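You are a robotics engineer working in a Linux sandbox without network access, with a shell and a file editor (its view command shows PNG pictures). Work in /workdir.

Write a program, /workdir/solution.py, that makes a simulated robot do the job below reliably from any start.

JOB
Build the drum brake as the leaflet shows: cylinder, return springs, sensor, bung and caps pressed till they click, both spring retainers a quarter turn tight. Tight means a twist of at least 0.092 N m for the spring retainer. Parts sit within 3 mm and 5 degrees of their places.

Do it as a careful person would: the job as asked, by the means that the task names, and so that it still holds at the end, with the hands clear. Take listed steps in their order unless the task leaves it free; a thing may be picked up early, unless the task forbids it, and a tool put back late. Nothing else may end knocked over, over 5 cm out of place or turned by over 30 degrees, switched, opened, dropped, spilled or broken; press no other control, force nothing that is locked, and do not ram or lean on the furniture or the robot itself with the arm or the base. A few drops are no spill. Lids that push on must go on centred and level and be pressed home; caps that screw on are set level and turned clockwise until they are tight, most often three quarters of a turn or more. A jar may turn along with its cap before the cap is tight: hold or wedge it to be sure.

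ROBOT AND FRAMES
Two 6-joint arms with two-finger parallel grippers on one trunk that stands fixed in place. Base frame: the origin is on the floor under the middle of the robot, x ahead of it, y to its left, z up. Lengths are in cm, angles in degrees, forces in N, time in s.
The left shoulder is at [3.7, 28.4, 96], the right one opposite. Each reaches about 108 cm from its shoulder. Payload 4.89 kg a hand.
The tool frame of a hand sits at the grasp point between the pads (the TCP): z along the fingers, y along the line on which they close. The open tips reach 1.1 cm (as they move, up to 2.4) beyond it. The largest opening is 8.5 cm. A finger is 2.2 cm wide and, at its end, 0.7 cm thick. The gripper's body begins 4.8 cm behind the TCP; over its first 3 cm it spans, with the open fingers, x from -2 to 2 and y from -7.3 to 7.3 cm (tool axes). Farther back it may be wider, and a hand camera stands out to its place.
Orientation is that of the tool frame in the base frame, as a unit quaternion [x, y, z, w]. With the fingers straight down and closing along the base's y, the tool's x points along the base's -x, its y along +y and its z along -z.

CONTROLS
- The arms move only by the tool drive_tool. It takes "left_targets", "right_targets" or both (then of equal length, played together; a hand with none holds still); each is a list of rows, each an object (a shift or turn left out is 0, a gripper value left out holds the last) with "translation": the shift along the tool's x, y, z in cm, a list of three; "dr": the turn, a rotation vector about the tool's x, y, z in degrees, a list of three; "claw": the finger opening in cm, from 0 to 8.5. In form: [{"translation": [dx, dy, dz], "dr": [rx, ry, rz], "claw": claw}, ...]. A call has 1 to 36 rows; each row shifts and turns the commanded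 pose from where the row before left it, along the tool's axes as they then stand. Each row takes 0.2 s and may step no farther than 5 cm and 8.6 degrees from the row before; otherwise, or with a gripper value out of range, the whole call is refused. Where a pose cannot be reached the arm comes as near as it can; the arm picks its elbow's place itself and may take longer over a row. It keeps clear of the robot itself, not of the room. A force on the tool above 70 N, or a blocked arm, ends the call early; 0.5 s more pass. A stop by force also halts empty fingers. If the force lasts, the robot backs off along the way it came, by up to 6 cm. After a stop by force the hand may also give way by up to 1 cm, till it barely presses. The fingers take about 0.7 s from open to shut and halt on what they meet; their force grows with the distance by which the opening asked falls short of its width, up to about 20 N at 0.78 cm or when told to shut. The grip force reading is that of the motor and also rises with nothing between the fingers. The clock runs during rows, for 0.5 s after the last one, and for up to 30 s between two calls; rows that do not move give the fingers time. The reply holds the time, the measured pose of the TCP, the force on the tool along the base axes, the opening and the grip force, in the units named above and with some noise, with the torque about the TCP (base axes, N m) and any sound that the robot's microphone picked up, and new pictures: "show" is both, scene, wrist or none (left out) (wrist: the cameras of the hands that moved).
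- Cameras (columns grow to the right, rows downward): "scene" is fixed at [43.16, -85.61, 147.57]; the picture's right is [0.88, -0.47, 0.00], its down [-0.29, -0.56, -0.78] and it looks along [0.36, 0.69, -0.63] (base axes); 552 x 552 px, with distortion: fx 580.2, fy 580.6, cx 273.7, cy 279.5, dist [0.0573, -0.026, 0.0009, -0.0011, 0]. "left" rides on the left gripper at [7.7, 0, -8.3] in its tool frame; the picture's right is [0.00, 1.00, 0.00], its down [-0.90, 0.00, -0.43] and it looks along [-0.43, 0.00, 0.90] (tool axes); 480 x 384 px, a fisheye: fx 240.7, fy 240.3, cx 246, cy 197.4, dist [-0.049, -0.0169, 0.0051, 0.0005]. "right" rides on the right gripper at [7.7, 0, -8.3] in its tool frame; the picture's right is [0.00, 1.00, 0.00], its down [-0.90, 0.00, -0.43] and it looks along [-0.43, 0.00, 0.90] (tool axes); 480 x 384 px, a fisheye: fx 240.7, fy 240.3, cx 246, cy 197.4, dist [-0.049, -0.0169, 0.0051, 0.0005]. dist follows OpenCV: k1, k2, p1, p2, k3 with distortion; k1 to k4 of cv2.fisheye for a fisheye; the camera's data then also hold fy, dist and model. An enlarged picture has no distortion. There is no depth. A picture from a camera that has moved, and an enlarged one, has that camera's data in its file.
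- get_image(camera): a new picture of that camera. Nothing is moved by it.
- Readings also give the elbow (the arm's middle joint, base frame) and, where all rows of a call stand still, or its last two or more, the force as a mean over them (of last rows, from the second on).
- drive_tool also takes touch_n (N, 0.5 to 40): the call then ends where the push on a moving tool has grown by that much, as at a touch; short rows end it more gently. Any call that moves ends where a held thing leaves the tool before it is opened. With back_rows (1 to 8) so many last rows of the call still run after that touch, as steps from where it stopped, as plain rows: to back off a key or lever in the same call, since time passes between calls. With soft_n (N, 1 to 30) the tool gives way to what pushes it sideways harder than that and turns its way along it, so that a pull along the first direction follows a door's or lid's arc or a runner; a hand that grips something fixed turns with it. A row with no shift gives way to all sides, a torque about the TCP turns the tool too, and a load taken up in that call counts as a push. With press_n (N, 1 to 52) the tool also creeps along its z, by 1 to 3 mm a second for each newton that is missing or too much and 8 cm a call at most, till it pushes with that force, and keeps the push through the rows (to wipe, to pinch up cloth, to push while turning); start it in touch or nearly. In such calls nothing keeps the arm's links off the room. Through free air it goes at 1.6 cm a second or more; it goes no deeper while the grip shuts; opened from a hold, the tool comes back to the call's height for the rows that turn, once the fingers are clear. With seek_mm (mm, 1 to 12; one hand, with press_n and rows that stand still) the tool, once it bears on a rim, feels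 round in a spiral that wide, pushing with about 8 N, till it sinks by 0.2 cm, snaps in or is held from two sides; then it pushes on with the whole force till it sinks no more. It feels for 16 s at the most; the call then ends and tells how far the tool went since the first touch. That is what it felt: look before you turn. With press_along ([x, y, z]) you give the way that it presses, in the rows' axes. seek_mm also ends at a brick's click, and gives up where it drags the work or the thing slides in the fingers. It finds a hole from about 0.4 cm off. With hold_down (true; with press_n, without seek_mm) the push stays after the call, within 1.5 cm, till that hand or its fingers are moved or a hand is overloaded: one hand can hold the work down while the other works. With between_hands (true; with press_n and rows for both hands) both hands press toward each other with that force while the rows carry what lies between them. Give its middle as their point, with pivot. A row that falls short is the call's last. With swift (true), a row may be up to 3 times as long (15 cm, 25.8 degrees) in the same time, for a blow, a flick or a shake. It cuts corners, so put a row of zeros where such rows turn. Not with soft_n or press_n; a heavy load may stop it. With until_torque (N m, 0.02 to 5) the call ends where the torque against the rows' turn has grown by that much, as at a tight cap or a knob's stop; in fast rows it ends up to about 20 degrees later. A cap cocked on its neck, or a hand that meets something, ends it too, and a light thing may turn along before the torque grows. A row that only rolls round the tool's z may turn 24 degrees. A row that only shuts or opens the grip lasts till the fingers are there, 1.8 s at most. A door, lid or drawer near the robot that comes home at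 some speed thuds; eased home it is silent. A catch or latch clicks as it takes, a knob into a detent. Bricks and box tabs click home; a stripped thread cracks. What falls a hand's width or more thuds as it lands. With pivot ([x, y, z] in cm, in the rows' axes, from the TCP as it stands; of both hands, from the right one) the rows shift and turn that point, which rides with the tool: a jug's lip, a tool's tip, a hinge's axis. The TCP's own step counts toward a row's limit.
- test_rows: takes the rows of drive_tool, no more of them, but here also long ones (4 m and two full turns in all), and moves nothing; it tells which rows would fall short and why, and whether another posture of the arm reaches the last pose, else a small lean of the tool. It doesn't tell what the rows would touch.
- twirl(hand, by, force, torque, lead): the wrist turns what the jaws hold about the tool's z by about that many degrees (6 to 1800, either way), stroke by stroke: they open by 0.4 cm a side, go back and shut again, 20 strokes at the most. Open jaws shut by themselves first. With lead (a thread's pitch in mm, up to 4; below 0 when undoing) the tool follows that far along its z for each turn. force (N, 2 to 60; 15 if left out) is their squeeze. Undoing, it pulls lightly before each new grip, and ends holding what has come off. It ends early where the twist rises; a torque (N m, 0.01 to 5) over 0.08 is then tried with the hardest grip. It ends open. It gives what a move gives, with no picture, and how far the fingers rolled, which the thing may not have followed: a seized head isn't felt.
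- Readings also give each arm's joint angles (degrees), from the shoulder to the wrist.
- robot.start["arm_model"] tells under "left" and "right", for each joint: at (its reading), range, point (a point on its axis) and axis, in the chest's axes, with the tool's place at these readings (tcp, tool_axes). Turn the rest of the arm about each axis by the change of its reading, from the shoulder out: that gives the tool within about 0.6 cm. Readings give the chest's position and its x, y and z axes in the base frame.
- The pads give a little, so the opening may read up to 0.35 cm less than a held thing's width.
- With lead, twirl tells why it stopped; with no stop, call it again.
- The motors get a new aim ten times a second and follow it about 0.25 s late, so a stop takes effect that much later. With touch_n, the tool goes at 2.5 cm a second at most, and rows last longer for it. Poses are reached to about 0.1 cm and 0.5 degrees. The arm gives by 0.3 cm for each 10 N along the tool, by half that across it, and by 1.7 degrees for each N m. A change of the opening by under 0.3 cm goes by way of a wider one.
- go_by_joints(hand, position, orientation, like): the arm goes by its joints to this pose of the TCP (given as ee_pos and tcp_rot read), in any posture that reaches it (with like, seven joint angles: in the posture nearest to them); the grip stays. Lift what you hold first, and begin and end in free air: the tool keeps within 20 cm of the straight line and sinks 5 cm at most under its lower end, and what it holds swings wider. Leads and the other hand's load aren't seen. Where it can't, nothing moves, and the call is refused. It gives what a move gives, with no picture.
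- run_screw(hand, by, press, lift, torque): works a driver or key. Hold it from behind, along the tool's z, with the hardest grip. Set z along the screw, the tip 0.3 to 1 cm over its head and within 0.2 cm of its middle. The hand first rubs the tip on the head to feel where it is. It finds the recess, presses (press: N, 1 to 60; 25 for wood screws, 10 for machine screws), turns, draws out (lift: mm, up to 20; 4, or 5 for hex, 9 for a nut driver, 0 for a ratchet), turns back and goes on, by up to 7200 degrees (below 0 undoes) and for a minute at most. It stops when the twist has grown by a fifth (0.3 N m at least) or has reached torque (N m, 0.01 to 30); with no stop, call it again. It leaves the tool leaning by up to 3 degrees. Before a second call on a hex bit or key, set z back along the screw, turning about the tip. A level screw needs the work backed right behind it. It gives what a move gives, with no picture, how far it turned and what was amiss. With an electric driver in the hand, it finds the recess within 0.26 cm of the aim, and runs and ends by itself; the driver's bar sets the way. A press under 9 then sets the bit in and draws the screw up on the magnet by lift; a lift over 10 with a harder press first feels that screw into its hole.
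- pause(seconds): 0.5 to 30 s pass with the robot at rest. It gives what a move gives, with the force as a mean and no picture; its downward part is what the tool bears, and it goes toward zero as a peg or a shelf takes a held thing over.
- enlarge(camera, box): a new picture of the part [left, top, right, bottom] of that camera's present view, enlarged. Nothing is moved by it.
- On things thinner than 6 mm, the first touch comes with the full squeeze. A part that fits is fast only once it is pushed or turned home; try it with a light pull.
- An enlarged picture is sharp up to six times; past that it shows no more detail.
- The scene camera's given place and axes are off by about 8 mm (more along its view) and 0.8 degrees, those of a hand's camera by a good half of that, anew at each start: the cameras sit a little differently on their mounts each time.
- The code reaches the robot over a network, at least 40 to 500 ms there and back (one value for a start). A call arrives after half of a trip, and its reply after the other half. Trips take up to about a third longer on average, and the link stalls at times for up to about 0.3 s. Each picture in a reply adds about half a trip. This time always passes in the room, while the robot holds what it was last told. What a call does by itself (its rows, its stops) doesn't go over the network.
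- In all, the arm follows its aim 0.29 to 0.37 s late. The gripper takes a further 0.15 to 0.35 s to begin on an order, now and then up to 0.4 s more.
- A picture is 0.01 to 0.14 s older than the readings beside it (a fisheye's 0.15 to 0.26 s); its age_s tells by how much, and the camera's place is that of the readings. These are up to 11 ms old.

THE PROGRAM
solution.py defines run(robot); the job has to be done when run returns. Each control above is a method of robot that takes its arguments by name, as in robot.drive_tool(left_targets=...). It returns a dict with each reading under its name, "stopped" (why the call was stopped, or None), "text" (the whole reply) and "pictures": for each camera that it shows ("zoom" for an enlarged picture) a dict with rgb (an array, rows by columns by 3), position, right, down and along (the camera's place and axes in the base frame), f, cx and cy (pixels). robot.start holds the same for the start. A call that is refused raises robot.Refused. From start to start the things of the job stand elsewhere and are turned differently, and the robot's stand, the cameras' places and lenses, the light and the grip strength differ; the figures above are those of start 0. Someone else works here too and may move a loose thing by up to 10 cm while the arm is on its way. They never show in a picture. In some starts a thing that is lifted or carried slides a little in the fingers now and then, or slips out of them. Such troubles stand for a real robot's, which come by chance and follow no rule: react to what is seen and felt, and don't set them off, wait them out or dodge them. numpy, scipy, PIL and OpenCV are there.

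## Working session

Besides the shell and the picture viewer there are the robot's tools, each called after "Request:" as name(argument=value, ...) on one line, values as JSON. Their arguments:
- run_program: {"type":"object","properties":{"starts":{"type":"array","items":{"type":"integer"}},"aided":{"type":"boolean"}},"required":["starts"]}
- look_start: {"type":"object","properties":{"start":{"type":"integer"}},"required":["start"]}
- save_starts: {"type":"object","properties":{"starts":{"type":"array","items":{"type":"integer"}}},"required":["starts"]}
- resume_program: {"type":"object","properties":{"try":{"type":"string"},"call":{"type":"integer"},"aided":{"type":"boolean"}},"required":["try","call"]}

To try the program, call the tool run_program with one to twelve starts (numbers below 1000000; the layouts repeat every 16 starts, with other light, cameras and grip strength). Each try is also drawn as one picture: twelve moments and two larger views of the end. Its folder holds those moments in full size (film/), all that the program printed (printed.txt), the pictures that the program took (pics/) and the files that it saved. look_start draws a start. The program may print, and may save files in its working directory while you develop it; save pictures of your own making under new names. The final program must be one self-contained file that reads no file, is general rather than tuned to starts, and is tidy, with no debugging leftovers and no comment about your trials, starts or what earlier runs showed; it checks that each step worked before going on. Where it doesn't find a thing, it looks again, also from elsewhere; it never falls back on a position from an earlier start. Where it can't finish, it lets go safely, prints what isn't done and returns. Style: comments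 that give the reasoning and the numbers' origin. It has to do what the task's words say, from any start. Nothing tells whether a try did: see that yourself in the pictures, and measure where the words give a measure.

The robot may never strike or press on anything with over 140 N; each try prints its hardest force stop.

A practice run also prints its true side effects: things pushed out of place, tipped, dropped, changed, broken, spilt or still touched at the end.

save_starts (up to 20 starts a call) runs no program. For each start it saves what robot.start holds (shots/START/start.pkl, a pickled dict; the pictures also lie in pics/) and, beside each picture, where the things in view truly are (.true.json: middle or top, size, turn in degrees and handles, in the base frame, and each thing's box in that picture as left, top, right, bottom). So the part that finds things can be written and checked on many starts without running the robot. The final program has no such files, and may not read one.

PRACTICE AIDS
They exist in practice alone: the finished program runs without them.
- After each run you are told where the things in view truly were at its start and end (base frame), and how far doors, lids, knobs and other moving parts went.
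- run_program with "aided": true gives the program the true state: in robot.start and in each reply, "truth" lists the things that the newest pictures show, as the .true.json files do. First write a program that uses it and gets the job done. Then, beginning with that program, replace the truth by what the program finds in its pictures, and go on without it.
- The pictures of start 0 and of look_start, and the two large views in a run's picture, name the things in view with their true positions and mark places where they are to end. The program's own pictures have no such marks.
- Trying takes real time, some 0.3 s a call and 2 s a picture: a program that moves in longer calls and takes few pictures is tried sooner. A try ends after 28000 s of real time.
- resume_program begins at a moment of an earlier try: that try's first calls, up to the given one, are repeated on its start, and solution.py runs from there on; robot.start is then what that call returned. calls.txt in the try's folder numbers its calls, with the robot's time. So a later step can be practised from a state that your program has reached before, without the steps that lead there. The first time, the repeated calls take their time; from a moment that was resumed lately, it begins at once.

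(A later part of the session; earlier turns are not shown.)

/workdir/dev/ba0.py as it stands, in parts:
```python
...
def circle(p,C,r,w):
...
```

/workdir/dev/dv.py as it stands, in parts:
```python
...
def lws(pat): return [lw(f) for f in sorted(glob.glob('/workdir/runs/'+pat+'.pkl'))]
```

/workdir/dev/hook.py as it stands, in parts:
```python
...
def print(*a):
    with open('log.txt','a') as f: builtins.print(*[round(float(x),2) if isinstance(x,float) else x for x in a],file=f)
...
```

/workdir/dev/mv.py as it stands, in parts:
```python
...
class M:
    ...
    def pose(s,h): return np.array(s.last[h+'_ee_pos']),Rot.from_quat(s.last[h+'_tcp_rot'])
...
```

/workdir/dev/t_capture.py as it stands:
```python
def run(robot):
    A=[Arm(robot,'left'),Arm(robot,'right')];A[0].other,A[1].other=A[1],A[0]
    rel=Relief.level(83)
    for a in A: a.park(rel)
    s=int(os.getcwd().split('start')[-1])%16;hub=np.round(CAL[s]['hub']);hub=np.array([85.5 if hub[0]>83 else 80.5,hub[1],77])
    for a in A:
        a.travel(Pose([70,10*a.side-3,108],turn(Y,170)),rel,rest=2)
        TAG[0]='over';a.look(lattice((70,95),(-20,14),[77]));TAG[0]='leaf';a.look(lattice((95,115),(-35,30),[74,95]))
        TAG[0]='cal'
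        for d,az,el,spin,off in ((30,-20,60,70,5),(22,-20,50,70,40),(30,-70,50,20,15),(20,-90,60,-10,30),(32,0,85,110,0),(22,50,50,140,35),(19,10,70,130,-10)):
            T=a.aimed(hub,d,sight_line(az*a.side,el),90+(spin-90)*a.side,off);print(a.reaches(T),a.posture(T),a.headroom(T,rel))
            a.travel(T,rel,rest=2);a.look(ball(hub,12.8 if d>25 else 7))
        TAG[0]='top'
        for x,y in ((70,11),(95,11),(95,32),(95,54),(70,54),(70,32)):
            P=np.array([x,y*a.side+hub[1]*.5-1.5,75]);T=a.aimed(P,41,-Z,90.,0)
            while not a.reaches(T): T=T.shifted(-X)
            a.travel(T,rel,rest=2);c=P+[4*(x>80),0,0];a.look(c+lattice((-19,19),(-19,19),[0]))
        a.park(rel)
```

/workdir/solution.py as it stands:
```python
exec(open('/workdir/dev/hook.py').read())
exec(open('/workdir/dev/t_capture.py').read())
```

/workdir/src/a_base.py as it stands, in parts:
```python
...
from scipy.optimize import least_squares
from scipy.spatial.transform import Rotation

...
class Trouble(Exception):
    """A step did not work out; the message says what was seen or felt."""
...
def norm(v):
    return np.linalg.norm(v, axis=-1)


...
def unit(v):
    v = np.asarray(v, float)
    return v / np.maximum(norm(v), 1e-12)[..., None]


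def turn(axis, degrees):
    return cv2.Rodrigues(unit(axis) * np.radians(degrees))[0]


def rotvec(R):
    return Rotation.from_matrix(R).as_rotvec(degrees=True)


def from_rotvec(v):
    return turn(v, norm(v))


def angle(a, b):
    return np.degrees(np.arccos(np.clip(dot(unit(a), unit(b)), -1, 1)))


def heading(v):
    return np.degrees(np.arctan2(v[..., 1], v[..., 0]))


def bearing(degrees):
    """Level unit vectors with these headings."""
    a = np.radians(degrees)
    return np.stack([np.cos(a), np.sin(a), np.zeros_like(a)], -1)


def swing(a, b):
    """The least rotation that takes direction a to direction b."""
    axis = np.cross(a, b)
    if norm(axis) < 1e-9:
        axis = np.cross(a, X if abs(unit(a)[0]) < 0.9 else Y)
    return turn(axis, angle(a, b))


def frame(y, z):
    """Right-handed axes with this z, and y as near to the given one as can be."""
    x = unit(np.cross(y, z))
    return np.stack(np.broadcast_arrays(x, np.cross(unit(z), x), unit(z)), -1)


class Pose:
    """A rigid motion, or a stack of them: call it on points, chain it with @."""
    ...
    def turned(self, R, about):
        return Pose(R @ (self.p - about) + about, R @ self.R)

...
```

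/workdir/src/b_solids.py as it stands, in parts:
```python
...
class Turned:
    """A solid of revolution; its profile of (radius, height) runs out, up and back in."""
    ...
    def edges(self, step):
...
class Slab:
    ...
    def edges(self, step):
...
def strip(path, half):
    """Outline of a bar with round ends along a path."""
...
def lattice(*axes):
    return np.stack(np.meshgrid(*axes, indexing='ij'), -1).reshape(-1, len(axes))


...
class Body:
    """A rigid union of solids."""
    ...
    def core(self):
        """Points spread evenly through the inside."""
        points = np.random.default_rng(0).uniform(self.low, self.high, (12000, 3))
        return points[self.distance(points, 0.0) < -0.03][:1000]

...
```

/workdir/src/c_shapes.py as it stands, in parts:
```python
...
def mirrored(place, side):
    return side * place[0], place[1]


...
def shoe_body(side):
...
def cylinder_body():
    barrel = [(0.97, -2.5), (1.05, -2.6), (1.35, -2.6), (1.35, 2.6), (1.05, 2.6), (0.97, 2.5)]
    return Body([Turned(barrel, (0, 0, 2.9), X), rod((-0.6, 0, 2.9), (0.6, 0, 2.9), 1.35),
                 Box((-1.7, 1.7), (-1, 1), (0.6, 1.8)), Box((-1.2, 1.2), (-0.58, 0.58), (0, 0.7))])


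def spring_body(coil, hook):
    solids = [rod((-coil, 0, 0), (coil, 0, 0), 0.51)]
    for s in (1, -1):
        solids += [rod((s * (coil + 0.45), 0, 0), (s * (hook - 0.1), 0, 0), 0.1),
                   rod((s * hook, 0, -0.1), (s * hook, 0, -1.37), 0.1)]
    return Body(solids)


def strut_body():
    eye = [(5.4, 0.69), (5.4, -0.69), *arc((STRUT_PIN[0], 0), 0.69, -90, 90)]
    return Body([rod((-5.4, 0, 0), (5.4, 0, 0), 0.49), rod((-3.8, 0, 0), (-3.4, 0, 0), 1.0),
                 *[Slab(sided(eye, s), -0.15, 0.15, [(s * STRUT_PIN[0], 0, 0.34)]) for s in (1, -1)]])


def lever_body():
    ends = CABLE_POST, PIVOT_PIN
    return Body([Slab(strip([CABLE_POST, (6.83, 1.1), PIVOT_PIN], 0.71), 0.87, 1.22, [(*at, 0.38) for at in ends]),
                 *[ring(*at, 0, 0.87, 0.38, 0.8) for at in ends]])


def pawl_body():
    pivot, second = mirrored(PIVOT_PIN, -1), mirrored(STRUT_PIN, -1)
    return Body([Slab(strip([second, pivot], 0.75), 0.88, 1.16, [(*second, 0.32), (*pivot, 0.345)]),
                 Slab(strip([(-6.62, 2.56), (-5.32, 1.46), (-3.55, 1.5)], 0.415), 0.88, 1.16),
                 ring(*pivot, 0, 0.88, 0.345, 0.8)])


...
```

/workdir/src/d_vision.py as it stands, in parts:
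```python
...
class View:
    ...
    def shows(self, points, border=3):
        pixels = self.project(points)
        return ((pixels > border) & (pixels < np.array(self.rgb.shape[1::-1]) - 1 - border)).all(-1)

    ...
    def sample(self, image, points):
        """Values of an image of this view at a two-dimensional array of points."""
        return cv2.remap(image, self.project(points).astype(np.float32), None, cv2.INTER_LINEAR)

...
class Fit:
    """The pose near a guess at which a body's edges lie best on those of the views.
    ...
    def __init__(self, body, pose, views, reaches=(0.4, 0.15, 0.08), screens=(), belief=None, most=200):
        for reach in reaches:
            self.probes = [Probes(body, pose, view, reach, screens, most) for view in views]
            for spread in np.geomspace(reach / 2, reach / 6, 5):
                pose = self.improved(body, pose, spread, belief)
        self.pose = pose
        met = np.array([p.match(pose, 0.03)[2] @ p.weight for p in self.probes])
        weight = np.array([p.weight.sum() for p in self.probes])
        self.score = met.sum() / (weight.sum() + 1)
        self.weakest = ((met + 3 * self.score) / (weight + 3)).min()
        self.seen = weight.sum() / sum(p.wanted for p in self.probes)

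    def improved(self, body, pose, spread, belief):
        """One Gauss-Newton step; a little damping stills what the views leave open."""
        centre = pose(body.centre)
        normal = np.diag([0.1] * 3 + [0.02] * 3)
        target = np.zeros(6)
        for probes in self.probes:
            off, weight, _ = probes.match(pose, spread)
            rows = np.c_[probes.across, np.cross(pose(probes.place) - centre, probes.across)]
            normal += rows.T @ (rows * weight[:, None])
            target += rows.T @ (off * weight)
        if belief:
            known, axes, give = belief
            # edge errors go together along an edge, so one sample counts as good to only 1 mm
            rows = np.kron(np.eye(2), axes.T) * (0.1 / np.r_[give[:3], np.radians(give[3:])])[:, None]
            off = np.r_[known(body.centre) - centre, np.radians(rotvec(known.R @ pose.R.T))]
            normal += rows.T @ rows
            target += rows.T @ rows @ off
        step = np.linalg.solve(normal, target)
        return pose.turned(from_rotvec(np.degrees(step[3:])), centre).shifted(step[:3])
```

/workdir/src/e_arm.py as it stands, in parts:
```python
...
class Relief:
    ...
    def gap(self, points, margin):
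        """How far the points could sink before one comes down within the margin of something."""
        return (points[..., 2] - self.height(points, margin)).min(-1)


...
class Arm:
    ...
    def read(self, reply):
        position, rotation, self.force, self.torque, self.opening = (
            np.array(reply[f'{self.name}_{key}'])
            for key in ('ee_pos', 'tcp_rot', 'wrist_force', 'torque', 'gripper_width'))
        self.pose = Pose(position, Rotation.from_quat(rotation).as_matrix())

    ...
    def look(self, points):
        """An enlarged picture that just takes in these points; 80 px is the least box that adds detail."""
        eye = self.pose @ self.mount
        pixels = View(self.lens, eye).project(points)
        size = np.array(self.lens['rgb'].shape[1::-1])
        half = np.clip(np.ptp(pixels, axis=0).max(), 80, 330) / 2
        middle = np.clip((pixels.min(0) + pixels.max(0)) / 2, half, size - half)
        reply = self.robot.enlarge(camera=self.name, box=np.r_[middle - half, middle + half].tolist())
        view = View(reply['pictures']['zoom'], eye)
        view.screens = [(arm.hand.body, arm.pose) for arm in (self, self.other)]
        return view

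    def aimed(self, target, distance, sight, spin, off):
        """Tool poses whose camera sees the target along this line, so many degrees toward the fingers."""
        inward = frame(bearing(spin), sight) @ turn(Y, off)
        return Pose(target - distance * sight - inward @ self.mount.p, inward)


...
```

```bash
cd /workdir && python - <<'E'
t=open('dev/t_capture.py').read()
t=t.replace("((30,-20,60,70,5),(22,-20,50,70,40),(30,-70,50,20,15),(20,-90,60,-10,30),(32,0,85,110,0),(22,50,50,140,35),(19,10,70,130,-10))","((30,-20,60,70,5),(23,-20,50,70,40),(30,-70,50,20,15),(21,-80,60,0,30),(30,0,72,150,0),(23,35,50,125,35),(19,10,70,130,-10))")
t=t.replace("T=a.aimed(P,41,-Z,90.,0)","R=turn(Y,-15)@frame(X*a.side*-1,-Z)@turn(Y,8);T=Pose(P+41*Z-R@a.mount.p,R)")
open('dev/t_capture.py','w').write(t)
import sys;sys.path.insert(0,'dev')
from dv import *
print(frame(-X,-Z))
E
```

```text
[[ 0. -1. -0.]
 [-1.  0. -0.]
 [ 0.  0. -1.]]
```

Request:
run_program(starts=[16])

```text
start 16: the program ran to its end; ended at 115 s after 62 calls; force stops 0; side effects: none; picture: runs/011_start16/film.png
truly, at the start (base frame, cm): brake piston middle [77.3, 47.5, 75.2], turned 116.0 degrees; brake piston middle [61.2, 45.0, 75.2], turned -76.0 degrees; silver brake shoe middle [83.1, 12.5, 75.9], turned -99.0 degrees; blue brake shoe middle [73.5, -14.8, 75.9], turned -130.0 degrees; adjuster strut middle [79.5, 36.5, 76.7], turned -90.0 degrees; yellow hold-down spring middle [85.7, -58.2, 75.1], turned 80.0 degrees; yellow hold-down spring middle [93.4, -19.8, 75.1], turned -131.0 degrees; handbrake lever middle [103.8, -40.3, 74.6], turned 40.0 degrees; adjuster pawl middle [89.6, -36.8, 75.3], turned 86.0 degrees; wheel cylinder middle [101.3, 30.0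, 76.1], turned -99.0 degrees; red return spring middle [83.6, 36.2, 75.5], turned -96.0 degrees; green return spring middle [95.4, 43.6, 75.2], turned -157.0 degrees; spring retainer middle [73.6, -50.9, 74.4], turned 51.0 degrees; spring retainer middle [77.7, -28.1, 74.4], turned 73.0 degrees; white pivot cap middle [87.8, -51.7, 74.5], turned -141.0 degrees; white pivot cap middle [92.4, -50.2, 74.5], turned 119.0 degrees
truly, at the end (base frame, cm): brake piston middle [77.3, 47.5, 75.2], turned 116.0 degrees; brake piston middle [61.2, 45.0, 75.2], turned -76.0 degrees; silver brake shoe middle [83.1, 12.5, 75.9], turned -99.0 degrees; blue brake shoe middle [73.5, -14.8, 75.9], turned -130.0 degrees; adjuster strut middle [79.5, 36.5, 76.7], turned -90.0 degrees; yellow hold-down spring middle [85.7, -58.2, 75.1], turned 80.0 degrees; yellow hold-down spring middle [93.4, -19.8, 75.1], turned -131.0 degrees; handbrake lever middle [103.8, -40.3, 74.6], turned 40.0 degrees; adjuster pawl middle [89.6, -36.8, 75.3], turned 86.0 degrees; wheel cylinder middle [101.3, 30.0, 76.1], turned -99.0 degrees; red return spring middle [83.6, 36.2, 75.5], turned -96.0 degrees; green return spring middle [95.4, 43.6, 75.2], turned -157.0 degrees; spring retainer middle [73.6, -50.9, 74.4], turned 51.0 degrees; spring retainer middle [77.7, -28.1, 74.4], turned 73.0 degrees; white pivot cap middle [87.8, -51.7, 74.5], turned -141.0 degrees; white pivot cap middle [92.4, -50.2, 74.5], turned 119.0 degrees
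```

```bash
cd /workdir/dev && python sheet.py ../runs/011_start16/*.pkl -c 8 -s 220 -g .7
```

```text
(no output)
```

View /workdir/pics/s.png

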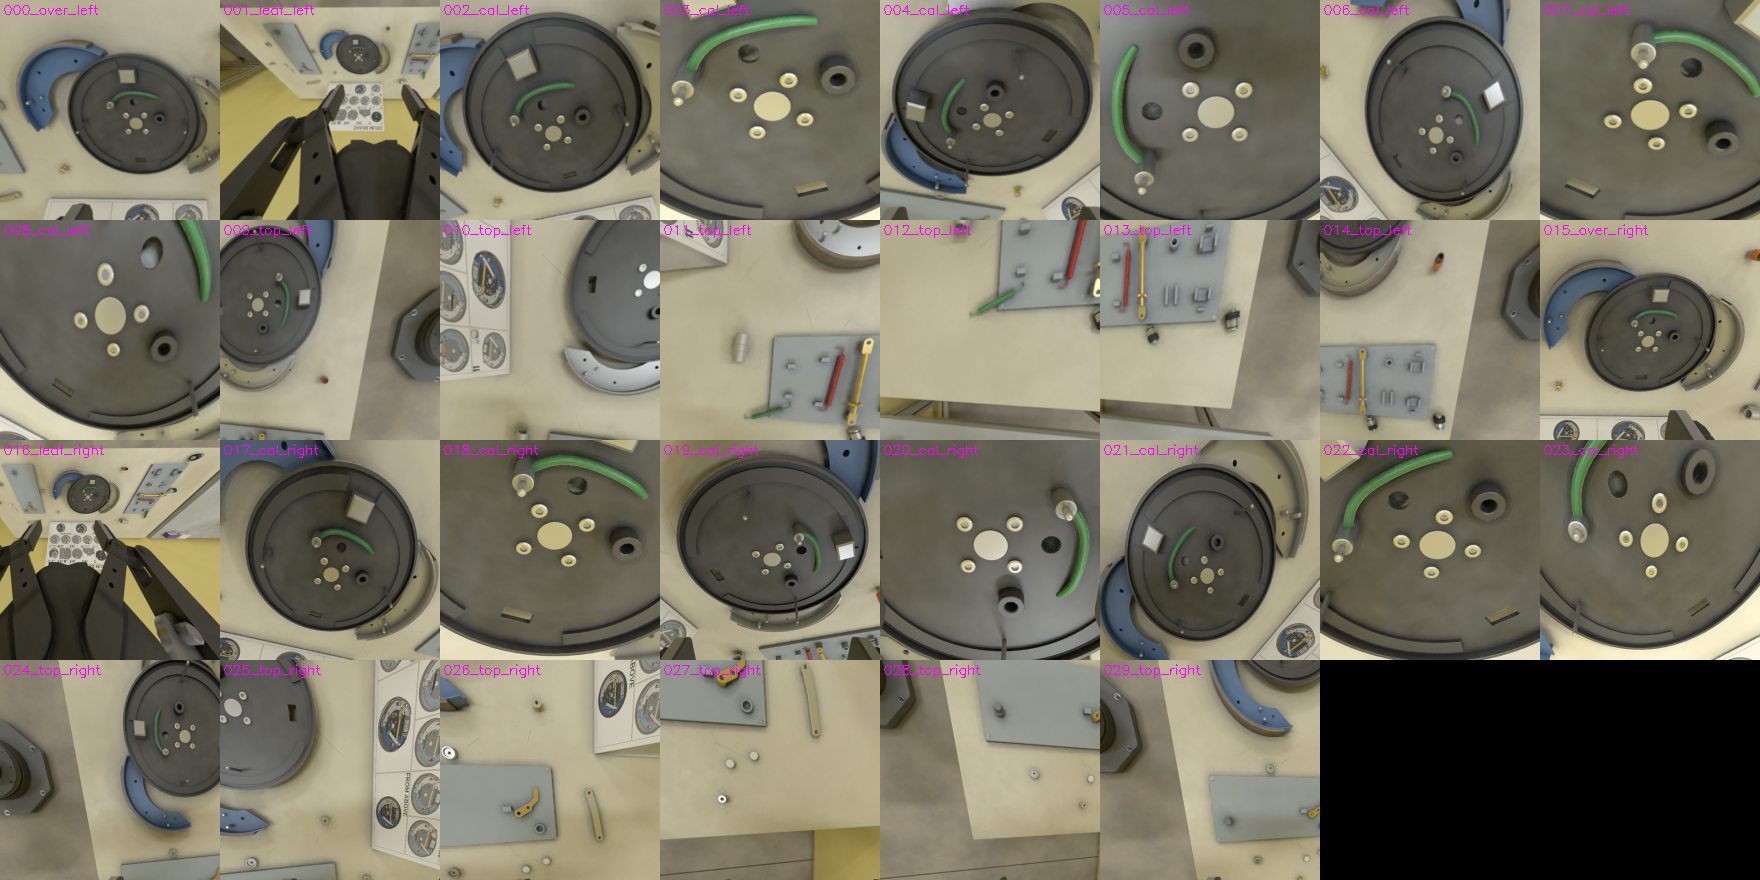

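```bash
cd /workdir && python - <<'E'
t=open('dev/t_capture.py').read()
t=t.replace(";TAG[0]='leaf';a.look(lattice((95,115),(-35,30),[74,95]))","")
t=t.replace("((70,11),(95,11),(95,32),(95,54),(70,54),(70,32))","((-9,13),(15,13),(15,32),(15,51),(-9,51),(-9,32))").replace("P=np.array([x,y*a.side+hub[1]*.5-1.5,75])","P=hub+[x,y*a.side,-2]").replace("4*(x>80)","4*(x>0)").replace("(-19,19),(-19,19)","(-17.5,17.5),(-17.5,17.5)")
open('dev/t_capture.py','w').write(t)
E
```

```text
(no output)
```

Request:
run_program(starts=[17,19,21,23,28,29,30])

```text
start 17: the program ran to its end; ended at 115 s after 60 calls; force stops 0; side effects: none; picture: runs/012_start17/film.png
truly, at the start (base frame, cm): brake piston middle [66.2, 12.3, 75.2], turned 118.0 degrees; brake piston middle [63.1, -4.3, 75.2], turned 18.0 degrees; silver brake shoe middle [81.5, 4.9, 75.9], turned -106.0 degrees; blue brake shoe middle [80.8, -27.9, 75.9], turned -79.0 degrees; adjuster strut middle [80.2, 25.7, 75.8], turned -3.0 degrees; yellow hold-down spring middle [65.2, -61.9, 75.1], turned -32.0 degrees; yellow hold-down spring middle [60.6, -32.6, 75.1], turned 2.0 degrees; handbrake lever middle [79.5, -43.9, 75.6], turned 172.0 degrees; adjuster pawl middle [65.9, -47.0, 74.7], turned 36.0 degrees; wheel cylinder middle [100.8, 28.8, 76.1], turned -13.0 degrees; red return spring middle [70.8, 34.4, 75.8], turned 35.0 degrees; green return spring middle [96.5, 17.8, 74.9], turned 100.0 degrees; spring retainer middle [76.5, -61.9, 74.4], turned 59.0 degrees; spring retainer middle [86.3, -39.0, 75.0], turned -1.0 degrees; white pivot cap middle [76.3, -56.4, 74.5], turned 46.0 degrees; white pivot cap middle [88.9, -45.2, 75.5], turned 90.0 degrees
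truly, at the end (base frame, cm): brake piston middle [66.2, 12.3, 75.2], turned 118.0 degrees; brake piston middle [63.1, -4.3, 75.2], turned 18.0 degrees; silver brake shoe middle [81.5, 4.9, 75.9], turned -106.0 degrees; blue brake shoe middle [80.8, -27.9, 75.9], turned -79.0 degrees; adjuster strut middle [80.2, 25.7, 75.8], turned -3.0 degrees; yellow hold-down spring middle [65.2, -61.9, 75.1], turned -32.0 degrees; yellow hold-down spring middle [60.6, -32.6, 75.1], turned 2.0 degrees; handbrake lever middle [79.5, -43.9, 75.6], turned 172.0 degrees; adjuster pawl middle [65.9, -47.0, 74.7], turned 36.0 degrees; wheel cylinder middle [100.8, 28.8, 76.1], turned -13.0 degrees; red return spring middle [70.8, 34.4, 75.8], turned 35.0 degrees; green return spring middle [96.5, 17.8, 74.9], turned 100.0 degrees; spring retainer middle [76.5, -61.9, 74.4], turned 59.0 degrees; spring retainer middle [86.3, -39.0, 75.0], turned -1.0 degrees; white pivot cap middle [76.3, -56.4, 74.5], turned 46.0 degrees; white pivot cap middle [88.9, -45.2, 75.5], turned 90.0 degrees

start 19: the program ran to its end; ended at 100 s after 60 calls; force stops 0; side effects: none; picture: runs/012_start19/film.png
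truly, at the start (base frame, cm): brake piston middle [81.5, 52.0, 75.3], turned 77.0 degrees; brake piston middle [84.4, 35.4, 76.2], turned -32.0 degrees; silver brake shoe middle [83.0, 20.0, 75.9], turned -94.0 degrees; blue brake shoe middle [82.6, -10.5, 75.9], turned -91.0 degrees; adjuster strut middle [62.8, 27.2, 74.8], turned 124.0 degrees; yellow hold-down spring middle [89.6, -34.6, 76.1], turned 52.0 degrees; yellow hold-down spring middle [66.9, 1.8, 75.1], turned -80.0 degrees; handbrake lever middle [84.8, -49.3, 74.6], turned 57.0 degrees; adjuster pawl middle [74.9, -31.9, 75.3], turned 152.0 degrees; wheel cylinder middle [69.9, 55.5, 76.1], turned 55.0 degrees; red return spring middle [98.2, 44.6, 74.9], turned -80.0 degrees; green return spring middle [88.7, 49.7, 75.4], turned -139.0 degrees; spring retainer middle [66.2, -20.8, 74.4], turned -71.0 degrees; spring retainer middle [98.2, -32.1, 74.4], turned 5.0 degrees; white pivot cap middle [66.9, -15.8, 74.5], turned 129.0 degrees; white pivot cap middle [89.6, -25.1, 75.5], turned -12.0 degrees
truly, at the end (base frame, cm): brake piston middle [81.5, 52.0, 75.3], turned 77.0 degrees; brake piston middle [84.4, 35.4, 76.2], turned -32.0 degrees; silver brake shoe middle [83.0, 20.0, 75.9], turned -94.0 degrees; blue brake shoe middle [82.6, -10.5, 75.9], turned -91.0 degrees; adjuster strut middle [62.8, 27.2, 74.8], turned 124.0 degrees; yellow hold-down spring middle [89.6, -34.6, 76.1], turned 52.0 degrees; yellow hold-down spring middle [66.9, 1.8, 75.1], turned -80.0 degrees; handbrake lever middle [84.8, -49.3, 74.6], turned 57.0 degrees; adjuster pawl middle [74.9, -31.9, 75.3], turned 152.0 degrees; wheel cylinder middle [69.9, 55.5, 76.1], turned 55.0 degrees; red return spring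 middle [98.2, 44.6, 74.9], turned -80.0 degrees; green return spring middle [88.7, 49.7, 75.4], turned -139.0 degrees; spring retainer middle [66.2, -20.8, 74.4], turned -71.0 degrees; spring retainer middle [98.2, -32.1, 74.4], turned 5.0 degrees; white pivot cap middle [66.9, -15.8, 74.5], turned 129.0 degrees; white pivot cap middle [89.6, -25.1, 75.5], turned -12.0 degrees

start 21: the program ran to its end; ended at 102 s after 60 calls; force stops 0; side effects: none; picture: runs/012_start21/film.png
truly, at the start (base frame, cm): brake piston middle [60.8, 24.7, 75.2], turned -138.0 degrees; brake piston middle [79.4, 28.7, 76.2], turned 72.0 degrees; silver brake shoe middle [72.0, 2.3, 75.9], turned -43.0 degrees; blue brake shoe middle [80.5, -24.4, 75.9], turned 85.0 degrees; adjuster strut middle [96.7, 26.0, 75.3], turned -135.0 degrees; yellow hold-down spring middle [66.7, -18.4, 75.1], turned 128.0 degrees; yellow hold-down spring middle [97.6, -22.7, 75.1], turned -149.0 degrees; handbrake lever middle [78.3, -59.2, 74.6], turned 96.0 degrees; adjuster pawl middle [96.7, -46.4, 75.7], turned 44.0 degrees; wheel cylinder middle [88.4, 38.0, 77.1], turned -108.0 degrees; red return spring middle [83.1, 40.2, 75.8], turned 94.0 degrees; green return spring middle [92.8, 10.7, 74.9], turned -97.0 degrees; spring retainer middle [69.5, -39.9, 75.4], turned -27.0 degrees; spring retainer middle [62.0, -27.3, 74.4], turned -49.0 degrees; white pivot cap middle [64.2, -42.5, 75.5], turned -60.0 degrees; white pivot cap middle [82.7, -38.6, 75.5], turned 131.0 degrees
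truly, at the end (base frame, cm): brake piston middle [60.8, 24.7, 75.2], turned -138.0 degrees; brake piston middle [79.4, 28.7, 76.2], turned 72.0 degrees; silver brake shoe middle [72.0, 2.3, 75.9], turned -43.0 degrees; blue brake shoe middle [80.5, -24.4, 75.9], turned 85.0 degrees; adjuster strut middle [96.7, 26.0, 75.3], turned -135.0 degrees; yellow hold-down spring middle [66.7, -18.4, 75.1], turned 128.0 degrees; yellow hold-down spring middle [97.6, -22.7, 75.1], turned -149.0 degrees; handbrake lever middle [78.3, -59.2, 74.6], turned 96.0 degrees; adjuster pawl middle [96.7, -46.4, 75.7], turned 44.0 degrees; wheel cylinder middle [88.4, 38.0, 77.1], turned -108.0 degrees; red return spring middle [83.1, 40.2, 75.8], turned 94.0 degrees; green return spring middle [92.8, 10.7, 74.9], turned -97.0 degrees; spring retainer middle [69.5, -39.9, 75.4], turned -27.0 degrees; spring retainer middle [62.0, -27.3, 74.4], turned -49.0 degrees; white pivot cap middle [64.2, -42.5, 75.5], turned -60.0 degrees; white pivot cap middle [82.7, -38.6, 75.5], turned 131.0 degrees

start 23: the program ran to its end; ended at 105 s after 60 calls; force stops 0; side effects: none; picture: runs/012_start23/film.png
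truly, at the start (base frame, cm): brake piston middle [68.8, 24.8, 75.2], turned 167.0 degrees; brake piston middle [64.1, 17.6, 75.2], turned 49.0 degrees; silver brake shoe middle [82.4, 13.4, 75.9], turned -104.0 degrees; blue brake shoe middle [72.5, -11.8, 75.9], turned -107.0 degrees; adjuster strut middle [81.8, 38.9, 75.8], turned -99.0 degrees; yellow hold-down spring middle [85.7, -30.5, 76.1], turned 143.0 degrees; yellow hold-down spring middle [90.8, -14.4, 75.1], turned 98.0 degrees; handbrake lever middle [111.5, -35.8, 74.6], turned -57.0 degrees; adjuster pawl middle [61.4, -30.8, 74.3], turned 88.0 degrees; wheel cylinder middle [92.7, 49.4, 75.2], turned -11.0 degrees; red return spring middle [71.2, 40.6, 75.5], turned 74.0 degrees; green return spring middle [87.4, 35.8, 75.9], turned 95.0 degrees; spring retainer middle [78.0, -30.1, 75.4], turned -74.0 degrees; spring retainer middle [65.0, -48.6, 74.4], turned -106.0 degrees; white pivot cap middle [94.1, -21.2, 74.5], turned 50.0 degrees; white pivot cap middle [80.5, -24.4, 74.5], turned -33.0 degrees
truly, at the end (base frame, cm): brake piston middle [68.8, 24.8, 75.2], turned 167.0 degrees; brake piston middle [64.1, 17.6, 75.2], turned 49.0 degrees; silver brake shoe middle [82.4, 13.4, 75.9], turned -104.0 degrees; blue brake shoe middle [72.5, -11.8, 75.9], turned -107.0 degrees; adjuster strut middle [81.8, 38.9, 75.8], turned -99.0 degrees; yellow hold-down spring middle [85.7, -30.5, 76.1], turned 143.0 degrees; yellow hold-down spring middle [90.8, -14.4, 75.1], turned 98.0 degrees; handbrake lever middle [111.5, -35.8, 74.6], turned -57.0 degrees; adjuster pawl middle [61.4, -30.8, 74.3], turned 88.0 degrees; wheel cylinder middle [92.7, 49.4, 75.2], turned -11.0 degrees; red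 return spring middle [71.2, 40.6, 75.5], turned 74.0 degrees; green return spring middle [87.4, 35.8, 75.9], turned 95.0 degrees; spring retainer middle [78.0, -30.1, 75.4], turned -74.0 degrees; spring retainer middle [65.0, -48.6, 74.4], turned -106.0 degrees; white pivot cap middle [94.1, -21.2, 74.5], turned 50.0 degrees; white pivot cap middle [80.5, -24.4, 74.5], turned -33.0 degrees

start 28: the program ran to its end; ended at 111 s after 60 calls; force stops 0; side effects: none; picture: runs/012_start28/film.png
truly, at the start (base frame, cm): brake piston middle [67.1, 21.6, 75.2], turned 89.0 degrees; brake piston middle [77.8, 38.8, 76.2], turned -146.0 degrees; silver brake shoe middle [90.6, 12.8, 75.9], turned -104.0 degrees; blue brake shoe middle [71.8, -19.4, 75.9], turned 48.0 degrees; adjuster strut middle [83.1, 31.0, 76.1], turned 96.0 degrees; yellow hold-down spring middle [97.1, -22.2, 75.1], turned 101.0 degrees; yellow hold-down spring middle [66.2, -40.5, 75.1], turned 72.0 degrees; handbrake lever middle [77.8, -38.9, 75.6], turned -67.0 degrees; adjuster pawl middle [95.7, -46.4, 75.5], turned -154.0 degrees; wheel cylinder middle [66.2, 35.9, 76.1], turned -129.0 degrees; red return spring middle [105.8, 30.6, 74.9], turned 93.0 degrees; green return spring middle [94.5, 29.2, 75.9], turned -80.0 degrees; spring retainer middle [87.2, -42.9, 75.4], turned 19.0 degrees; spring retainer middle [100.5, -31.2, 74.4], turned 83.0 degrees; white pivot cap middle [68.4, -53.0, 74.5], turned -76.0 degrees; white pivot cap middle [87.1, -56.8, 74.5], turned -149.0 degrees
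truly, at the end (base frame, cm): brake piston middle [67.1, 21.6, 75.2], turned 89.0 degrees; brake piston middle [77.8, 38.8, 76.2], turned -146.0 degrees; silver brake shoe middle [90.6, 12.8, 75.9], turned -104.0 degrees; blue brake shoe middle [71.8, -19.4, 75.9], turned 48.0 degrees; adjuster strut middle [83.1, 31.0, 76.1], turned 96.0 degrees; yellow hold-down spring middle [97.1, -22.2, 75.1], turned 101.0 degrees; yellow hold-down spring middle [66.2, -40.5, 75.1], turned 72.0 degrees; handbrake lever middle [77.8, -38.9, 75.6], turned -67.0 degrees; adjuster pawl middle [95.7, -46.4, 75.5], turned -154.0 degrees; wheel cylinder middle [66.2, 35.9, 76.1], turned -129.0 degrees; red return spring middle [105.8, 30.6, 74.9], turned 93.0 degrees; green return spring middle [94.5, 29.2, 75.9], turned -80.0 degrees; spring retainer middle [87.2, -42.9, 75.4], turned 19.0 degrees; spring retainer middle [100.5, -31.2, 74.4], turned 83.0 degrees; white pivot cap middle [68.4, -53.0, 74.5], turned -76.0 degrees; white pivot cap middle [87.1, -56.8, 74.5], turned -149.0 degrees

start 29: the program ran to its end; ended at 121 s after 60 calls; force stops 0; side effects: none; picture: runs/012_start29/film.png
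truly, at the start (base frame, cm): brake piston middle [61.7, 25.1, 75.2], turned -82.0 degrees; brake piston middle [70.1, 39.8, 76.2], turned -82.0 degrees; silver brake shoe middle [84.5, 17.5, 75.9], turned -85.0 degrees; blue brake shoe middle [80.9, -23.0, 75.9], turned 76.0 degrees; adjuster strut middle [64.4, 44.8, 75.5], turned -90.0 degrees; yellow hold-down spring middle [71.3, -47.4, 74.7], turned -13.0 degrees; yellow hold-down spring middle [70.3, -38.0, 76.1], turned 33.0 degrees; handbrake lever middle [73.2, -53.3, 74.6], turned 64.0 degrees; adjuster pawl middle [62.3, -48.1, 74.3], turned -103.0 degrees; wheel cylinder middle [99.2, 41.9, 76.1], turned 130.0 degrees; red return spring middle [76.8, 43.0, 75.8], turned 96.0 degrees; green return spring middle [82.0, 33.1, 76.2], turned 166.0 degrees; spring retainer middle [87.7, -54.8, 74.4], turned -135.0 degrees; spring retainer middle [71.0, -10.8, 74.4], turned 89.0 degrees; white pivot cap middle [98.0, -47.8, 74.5], turned -55.0 degrees; white pivot cap middle [62.7, -23.5, 74.5], turned 78.0 degrees
truly, at the end (base frame, cm): brake piston middle [61.7, 25.1, 75.2], turned -82.0 degrees; brake piston middle [70.1, 39.8, 76.2], turned -82.0 degrees; silver brake shoe middle [84.5, 17.5, 75.9], turned -85.0 degrees; blue brake shoe middle [80.9, -23.0, 75.9], turned 76.0 degrees; adjuster strut middle [64.4, 44.8, 75.5], turned -90.0 degrees; yellow hold-down spring middle [71.3, -47.4, 74.7], turned -13.0 degrees; yellow hold-down spring middle [70.3, -38.0, 76.1], turned 33.0 degrees; handbrake lever middle [73.2, -53.3, 74.6], turned 64.0 degrees; adjuster pawl middle [62.3, -48.1, 74.3], turned -103.0 degrees; wheel cylinder middle [99.2, 41.9, 76.1], turned 130.0 degrees; red return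 spring middle [76.8, 43.0, 75.8], turned 96.0 degrees; green return spring middle [82.0, 33.1, 76.2], turned 166.0 degrees; spring retainer middle [87.7, -54.8, 74.4], turned -135.0 degrees; spring retainer middle [71.0, -10.8, 74.4], turned 89.0 degrees; white pivot cap middle [98.0, -47.8, 74.5], turned -55.0 degrees; white pivot cap middle [62.7, -23.5, 74.5], turned 78.0 degrees

start 30: the program ran to its end; ended at 118 s after 60 calls; force stops 0; side effects: none; picture: runs/012_start30/film.png
truly, at the start (base frame, cm): brake piston middle [88.7, 42.7, 75.2], turned -116.0 degrees; brake piston middle [71.5, 37.5, 76.2], turned 76.0 degrees; silver brake shoe middle [72.6, 6.9, 75.9], turned -83.0 degrees; blue brake shoe middle [88.8, -23.6, 75.9], turned -87.0 degrees; adjuster strut middle [80.4, 26.8, 76.7], turned 5.0 degrees; yellow hold-down spring middle [66.8, -6.8, 75.1], turned 159.0 degrees; yellow hold-down spring middle [62.7, -29.0, 75.1], turned -87.0 degrees; handbrake lever middle [108.0, -34.0, 74.6], turned 22.0 degrees; adjuster pawl middle [90.4, -40.8, 75.3], turned -112.0 degrees; wheel cylinder middle [70.1, 18.3, 76.1], turned 60.0 degrees; red return spring middle [64.4, 39.3, 75.1], turned -107.0 degrees; green return spring middle [78.5, 35.7, 75.5], turned 111.0 degrees; spring retainer middle [73.7, -19.5, 74.4], turned 155.0 degrees; spring retainer middle [66.3, -34.4, 75.0], turned -6.0 degrees; white pivot cap middle [100.8, -52.4, 74.5], turned 5.0 degrees; white pivot cap middle [78.8, -46.0, 75.5], turned 97.0 degrees
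truly, at the end (base frame, cm): brake piston middle [88.7, 42.7, 75.2], turned -116.0 degrees; brake piston middle [71.5, 37.5, 76.2], turned 76.0 degrees; silver brake shoe middle [72.6, 6.9, 75.9], turned -83.0 degrees; blue brake shoe middle [88.8, -23.6, 75.9], turned -87.0 degrees; adjuster strut middle [80.4, 26.8, 76.7], turned 5.0 degrees; yellow hold-down spring middle [66.8, -6.8, 75.1], turned 159.0 degrees; yellow hold-down spring middle [62.7, -29.0, 75.1], turned -87.0 degrees; handbrake lever middle [108.0, -34.0, 74.6], turned 22.0 degrees; adjuster pawl middle [90.4, -40.8, 75.3], turned -112.0 degrees; wheel cylinder middle [70.1, 18.3, 76.1], turned 60.0 degrees; red return spring middle [64.4, 39.3, 75.1], turned -107.0 degrees; green return spring middle [78.5, 35.7, 75.5], turned 111.0 degrees; spring retainer middle [73.7, -19.5, 74.4], turned 155.0 degrees; spring retainer middle [66.3, -34.4, 75.0], turned -6.0 degrees; white pivot cap middle [100.8, -52.4, 74.5], turned 5.0 degrees; white pivot cap middle [78.8, -46.0, 75.5], turned 97.0 degrees
```

```bash
cd /workdir && python - <<'E'
t=open('src/d_vision.py').read()
t=t.replace('''        if belief:
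''','''        self.normal = normal.copy()
        if belief:
''')
t=t.replace('''    def improved(self, body, pose, spread, belief):''','''    def misfit(self, pose):
        """Six numbers whose squares add up to how much worse the edges would lie at that pose."""
        off = np.r_[pose(self.centre) - self.pose(self.centre), np.radians(rotvec(pose.R @ self.pose.R.T))]
        return off @ np.linalg.cholesky(self.normal)

    def improved(self, body, pose, spread, belief):''')
t=t.replace("        self.pose = pose\n        met","        self.pose, self.centre = pose, body.centre\n        met")
open('src/d_vision.py','w').write(t)
t=open('src/e_arm.py').read()
t=t.replace("        view.screens = [(arm","        view.tool = self.pose\n        view.screens = [(arm")
open('src/e_arm.py','w').write(t)
E
cat > src/f_calibration.py <<'E'


# ---------------------------------------------------------------------------- calibration

def find_hub(view, near, span):
    """Where, on the level of this point and within the span of it, the view shows the bright hub and its washers."""
    scale, half = 10, 4
    pattern = np.zeros((2 * half * scale + 1,) * 2, np.float32)
    for x, y, radius in [(0, 0, 1.2), *lattice((-1.7, 1.7), (-1.7, 1.7), [0.53])]:
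        cv2.circle(pattern, (round((half + x) * scale), round((half + y) * scale)), round(radius * scale), 1, -1)
    steps = np.arange(-(span + half) * scale, (span + half) * scale + 1) / scale
    points = near + lattice(steps, steps, [0]).reshape(len(steps), -1, 3)
    grey = np.log(view.sample(view.rgb, points).mean(2, dtype=np.float32) + 30)
    likeness = cv2.matchTemplate(grey, pattern, cv2.TM_CCOEFF_NORMED)
    likeness *= view.shows(points)[half * scale:-half * scale, half * scale:-half * scale]
    i, j = np.unravel_index(likeness.argmax(), likeness.shape)
    return points[i + half * scale, j + half * scale] if likeness.max() > 0.45 else None


def nudged(pose, by):
    return pose @ Pose(by[:3], from_rotvec(by[3:]))


def calibrate(mounts, brake, views):
    """The cameras' poses on their hands and the plate's pose that agree with views of the plate from both hands."""
    fits = []
    for hand, own in enumerate(views):
        for view in own:
            hub = find_hub(view, brake.p, 4)
            fit = hub is not None and Fit(PLATE, Pose(hub, brake.R), [view], (0.9, 0.4, 0.15, 0.08), most=900)
            if fit and fit.score > 0.4:
                fits.append((hand, view, fit))
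        if sum(entry[0] == hand for entry in fits) < 5:
            raise Trouble('the backing plate was not seen well enough')

    def poses(x):
        return [nudged(mounts[0], x[:6]), nudged(mounts[1], x[6:12])], nudged(brake, np.r_[x[12:15], 0, 0, x[15]])

    def misfits(x):
        cameras, plate = poses(x)
        return np.concatenate([0.05 * x[:12]] + [fit.misfit(view.eye @ (view.tool @ cameras[hand]).inv @ plate)
                                                 for hand, view, fit in fits])

    return poses(least_squares(misfits, np.zeros(16), loss='soft_l1', f_scale=0.2).x)
E
cat > dev/t_cal.py <<'E'
from dv import *
out={}
for s in (16,17,19,21,23,28,29,30):
    t=time.time()
    ov=lws(f'01[12]_start{s}/*over*');hs=[find_hub(v,np.array([82,-3,77.]),16) for v in ov]
    vs=[lws(f'01[12]_start{s}/*cal_{h}') for h in('left','right')];m=[v[0].tool.inv@v[0].eye for v in vs]
    m2,B=calibrate(m,Pose(hs[0],turn(Z,-90)),vs);t=time.time()-t
    e=[]
    for k in(0,1):
        for v in vs[k]: v.eye=v.tool@m2[k];f=Fit(PLATE,B,[v],(.1,),most=900);e.append((f.score,norm(f.misfit(B))/np.sqrt(f.probes[0].weight.sum())))
    m3,B3=calibrate(m2,B,vs)
    tcp=np.array([0,0,1.5])
    print(s,B.p,round(heading(B.R[:,1]),2),B3.p,[round(norm(a.inv(tcp)-b.inv(tcp)),3) for a,b in zip(m2,m3)],[np.round(a.gap(b),2) for a,b in zip(m,m2)],round(t,1),np.min(e,0)[0].round(2),np.max(e,0)[1].round(3))
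    out[s]=([(a.p,a.R) for a in m3],(B3.p,B3.R))
pickle.dump(out,open('cal2.pkl','wb'))
E
cd dev; python t_cal.py
```

```text
16 [80.506 -0.98  76.925] -0.02 [80.506 -0.979 76.932] [0.007, 0.007] [array([1.49, 0.18]), array([0.3 , 0.56])] 1.0 0.54 0.028
17 [ 80.503 -11.011  76.979] 0.02 [ 80.503 -11.011  76.979] [0.002, 0.002] [array([0.28, 0.31]), array([0.16, 0.5 ])] 0.8 0.58 0.021
19 [80.486  3.989 77.038] 0.06 [80.49   3.998 77.019] [0.02, 0.055] [array([1.22, 0.77]), array([1.4 , 1.04])] 0.9 0.52 0.038
21 [80.501 -6.004 76.878] -0.05 [80.5   -6.004 76.876] [0.003, 0.003] [array([0.68, 0.44]), array([1.5 , 0.52])] 0.9 0.56 0.02
23 [80.499 -0.997 76.882] -0.04 [80.501 -0.998 76.878] [0.007, 0.005] [array([0.19, 0.44]), array([1.  , 0.88])] 0.9 0.54 0.031
28 [85.491 -6.005 77.041] 0.07 [85.491 -6.005 77.041] [0.002, 0.002] [array([0.68, 0.23]), array([0.25, 0.21])] 0.9 0.58 0.028
29 [80.491 -0.994 76.983] -0.04 [80.491 -0.994 76.982] [0.003, 0.002] [array([0.31, 0.27]), array([0.75, 0.3 ])] 0.8 0.56 0.019
30 [80.488 -5.985 76.926] -0.08 [80.488 -5.985 76.93 ] [0.003, 0.004] [array([0.61, 0.57]), array([0.46, 0.68])] 0.8 0.59 0.034
```

```bash
cd /workdir && sed -i 's/^from scipy.spatial.transform import Rotation/from scipy.spatial import ConvexHull\nfrom scipy.spatial.transform import Rotation/' src/a_base.py && python - <<'E'
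t=open('src/a_base.py').read()
t+='''

def stacked(poses):
    return Pose([pose.p for pose in poses], [pose.R for pose in poses])
'''
open('src/a_base.py','w').write(t)
E
cat > src/c_toparts.py <<'E'


# ---------------------------------------------------------------------------- the parts

class Grip:
    """Two opposite faces of a part, width apart across the closing way, that the pads meet along the line from a to b."""

    def __init__(self, a, b, closing, width, cost=0.0):
        self.a, self.b, self.closing = np.array(a, float), np.array(b, float), unit(closing)
        self.width, self.cost = width, cost


class Kind:
    """A kind of part. It goes into a seat against its own z, and is guided over the last depth cm."""

    def __init__(self, name, body, seats, depth, grips, flip=None, tint=None, clicks=False):
        self.name, self.body, self.seats, self.depth, self.grips = name, body, seats, depth, grips
        self.tint, self.clicks = tint, clicks
        self.round = len(body.solids) == 1
        # the turns that leave the part looking the same
        spins = [Pose(R=turn(Z, a)) for a in range(0, 360, 15 if self.round else 360)]
        self.turns = spins + ([] if flip is None else [s @ Pose().turned(turn(flip, 180), body.centre) for s in spins])

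    @functools.cached_property
    def balance(self):
        middle = self.body.core.mean(0)
        return middle * Z if self.round else middle

    @functools.cached_property
    def rests(self):
        """The ways in which the part lies still on a level: faces of its hull that have its weight over them."""
        planes = ConvexHull(self.body.edges[:, 0] - self.balance).equations
        found = []
        for *down, offset in planes[np.argsort(-planes[:, 3])]:
            up = -np.array(down)
            if all(angle(t.R @ up, other) > 20 for other in found for t in self.turns):
                if (planes[:, :3] @ (offset * up) + planes[:, 3]).max() < 1e-5:
                    found.append(up)
        return [swing(up, Z) for up in found]

    def like(self, pose, other):
        """Of the poses that look like this one, the nearest to the other."""
        best = min((pose @ t for t in self.turns), key=lambda same: same.gap(other)[1])
        return Pose(best.p, swing(other.z, best.z) @ other.R) if self.round else best


def turned_kind(name, profile, seats, depth, bands, **more):
    grips = [Grip((0, 0, low), (0, 0, high), Y, 2 * radius, *cost) for low, high, radius, *cost in bands]
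    return Kind(name, Body([Turned(profile)]), seats, depth, grips, **more)


def round_grips(first, last, radius, height=0.0):
    """Grips from all sides of a round bar along x."""
    return [Grip((first, 0, height), (last, 0, height), turn(X, roll) @ Y, 2 * radius) for roll in range(0, 180, 10)]


def flat_grip(a, b, height, width):
    """A grip on the two edges of a level strip."""
    return Grip((*a, height), (*b, height), np.cross(Z, np.subtract((*b, 0), (*a, 0))), width)


def shoe_grips(side):
    """From the web's inner edge across to the lining; or, where that edge is covered, on the rim alone."""
    grips = []
    for degrees in range(-58, 47, 4):
        out = bearing(degrees) * (side, 1, 1)
        grips += [Grip(9.05 * out + 1.2 * Z, 9.05 * out + 2.4 * Z, out, 4.7),
                  Grip(11.05 * out + 2.3 * Z, 11.05 * out + 3.5 * Z, out, 0.7, cost=3)]
    return grips


def both_sides(place, height):
    return [Pose((*mirrored(place, side), height)) for side in (-1, 1)]


CYLINDER = Kind('wheel cylinder', cylinder_body(), [Pose((*SLOT, -0.6))], 0.6,
                round_grips(-2.6, 2.6, 1.35, 2.9), flip=Z, clicks=True)
PISTON = turned_kind('piston', PISTON_PROFILE, [Pose((2.5 * s, SLOT[1], 2.3), turn(Y, 90 * s)) for s in (-1, 1)], 2.0,
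                     [(0.11, 1.15, 1.3)])
BUNG = turned_kind('bung', BUNG_PROFILE, [Pose((*BUNG_HOLE, -0.69))], 0.69, [(1.1, 2.2, 0.65)], clicks=True)
SENSOR = turned_kind('sensor', SENSOR_PROFILE, [Pose((*BOSS, 1.15 - 1.42))], 1.42, [(1.45, 3.05, 0.79)],
                     tint='orange', clicks=True)
SILVER_SHOE = Kind('silver shoe', shoe_body(-1), [Pose(PADS * Z)], 3.3, shoe_grips(-1))
BLUE_SHOE = Kind('blue shoe', shoe_body(1), [Pose(PADS * Z)], 3.3, shoe_grips(1), tint='blue')
STRUT = Kind('strut', strut_body(), [Pose((0, STRUT_PIN[1], WEB + 0.15))], 0.9, round_grips(-3.3, 5.4, 0.49),
             flip=X, tint='yellow')
RED_SPRING = Kind('red return spring', spring_body(4.8, RED_HOLE[0]), [Pose((0, RED_HOLE[1], WEB + 0.55))], 0.82,
                  round_grips(-4.8, 4.8, 0.52), tint='red', clicks=True)
GREEN_SPRING = Kind('green return spring', spring_body(3.47, GREEN_HOLE[0]), [Pose((0, GREEN_HOLE[1], WEB + 0.55))], 0.82,
                    round_grips(-3.47, 3.47, 0.52), tint='green', clicks=True)
HOLD_DOWN = turned_kind('hold-down spring', HOLD_DOWN_PROFILE, both_sides(HOLD_PIN, WEB), 2.93, [(0, 2.2, 0.72)],
                        flip=X, tint='yellow')
RETAINER = turned_kind('spring retainer', RETAINER_PROFILE, both_sides(HOLD_PIN, WEB + 2.2), 0.73, [(0, 0.9, 0.97)])
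PAWL = Kind('pawl', pawl_body(), [Pose(WEB * Z)], 1.91, [flat_grip((-7.2, 3.0), (-8.4, 4.8), 1.0, 1.55)], tint='yellow')
LEVER = Kind('lever', lever_body(), [Pose(WEB * Z)], 1.91,
             [flat_grip(CABLE_POST, (6.83, 1.1), 1.0, 1.42), flat_grip((6.83, 1.1), PIVOT_PIN, 1.0, 1.42)])
CAP = turned_kind('pivot cap', CAP_PROFILE, [Pose((*mirrored(PIVOT_PIN, -1), WEB + 1.2)), Pose((*PIVOT_PIN, WEB + 1.22))],
                  0.7, [(0, 0.91, 0.745)], clicks=True)

# In the leaflet's order.
KINDS = [CYLINDER, PISTON, BUNG, SENSOR, BLUE_SHOE, SILVER_SHOE, STRUT, RED_SPRING, GREEN_SPRING, HOLD_DOWN,
         RETAINER, PAWL, LEVER, CAP]
E
cd dev && python - <<'E'
from dv import *
for k in KINDS:
    t=time.time();print(k.name,len(k.body.edges),len(k.body.core),k.balance,round(k.body.radius,1),[R[2].round(2) for R in k.rests],round(time.time()-t,1))
E
```

```text
wheel cylinder 5632 1000 [-0.009 -0.02   2.23 ] 3.4 [array([0.  , 0.99, 0.16]), array([-0.  , -0.07, -1.  ]), array([0., 0., 1.]), array([0.74, 0.  , 0.67]), array([1., 0., 0.])] 0.1
piston 2821 1000 [-0.     0.     0.034] 2.1 [array([-0.83, -0.53,  0.18]), array([ 0.1 ,  0.68, -0.73]), array([ 0.,  0., -1.]), array([0., 0., 1.])] 0.6
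bung 1372 1000 [ 0.   -0.    1.07] 1.3 [array([ 0.96,  0.  , -0.27]), array([0.85, 0.  , 0.52]), array([0., 0., 1.]), array([ 0.,  0., -1.])] 0.5
sensor 2042 1000 [ 0.    -0.     2.125] 2.1 [array([0.84, 0.54, 0.  ]), array([ 0.,  0., -1.]), array([0., 0., 1.])] 0.2
blue shoe 7220 945 [ 8.201 -1.113  1.788] 11.4 [array([0., 0., 1.]), array([-0.03,  0.03, -1.  ]), array([-0.99,  0.15,  0.  ]), array([ 0.98, -0.19,  0.  ])] 0.1
silver shoe 7220 991 [-8.234 -0.978  1.8  ] 11.4 [array([0., 0., 1.]), array([ 0.03,  0.03, -1.  ]), array([1. , 0.1, 0. ]), array([-0.98, -0.19,  0.  ])] 0.1
strut 4274 1000 [-0.25   0.011 -0.007] 7.9 [array([-0.06, -0.34,  0.94]), array([-0.06,  0.05,  1.  ]), array([-0.03, -1.  ,  0.02]), array([-0.03, -0.93, -0.37]), array([1., 0., 0.]), array([-1.,  0.,  0.])] 0.1
red return spring 3910 1000 [ 0.131 -0.013 -0.026] 6.3 [array([0.  , 0.96, 0.28]), array([ 0.  ,  0.99, -0.11]), array([-0.  ,  0.88, -0.48]), array([ 0.  , -0.96,  0.29]), array([-0.  ,  0.63, -0.78]), array([ 0.  , -1.  , -0.09]), array([ 0.  ,  0.28, -0.96]), array([-0.  , -0.88, -0.47]), array([ 0.  , -0.1 , -0.99]), array([-0.  , -0.64, -0.77]), array([0., 0., 1.])] 0.0
green return spring 3139 1000 [ 0.058 -0.009 -0.02 ] 5.4 [array([0.  , 0.96, 0.28]), array([ 0.  ,  0.99, -0.11]), array([-0.  ,  0.88, -0.48]), array([ 0.  , -0.96,  0.29]), array([ 0.  ,  0.63, -0.78]), array([-0.  , -1.  , -0.09]), array([-0.  ,  0.28, -0.96]), array([ 0.  , -0.88, -0.47]), array([ 0.  , -0.1 , -0.99]), array([ 0.  , -0.64, -0.77]), array([0., 0., 1.])] 0.0
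hold-down spring 1647 1000 [ 0.    -0.     1.103] 1.3 [array([ 0.82, -0.58,  0.  ]), array([ 0.,  0., -1.])] 0.1
spring retainer 927 1000 [-0.     0.     0.342] 1.1 [array([0., 0., 1.]), array([ 0.,  0., -1.]), array([0.51, 0.86, 0.  ])] 0.3
pawl 1456 903 [-7.463  3.831  0.743] 3.6 [array([ 0.,  0., -1.]), array([-0.09,  0.16,  0.98]), array([-0.62, -0.79,  0.  ]), array([0.82, 0.57, 0.  ])] 0.0
lever 2364 888 [6.152 0.208 0.821] 6.1 [array([ 0.,  0., -1.]), array([0., 0., 1.]), array([ 0.86, -0.44, -0.26]), array([-0.87,  0.44,  0.22])] 0.0
pivot cap 737 1000 [ 0.    -0.     0.508] 0.9 [array([ 0.,  0., -1.]), array([0., 0., 1.]), array([-0.65,  0.76,  0.  ])] 0.4
```

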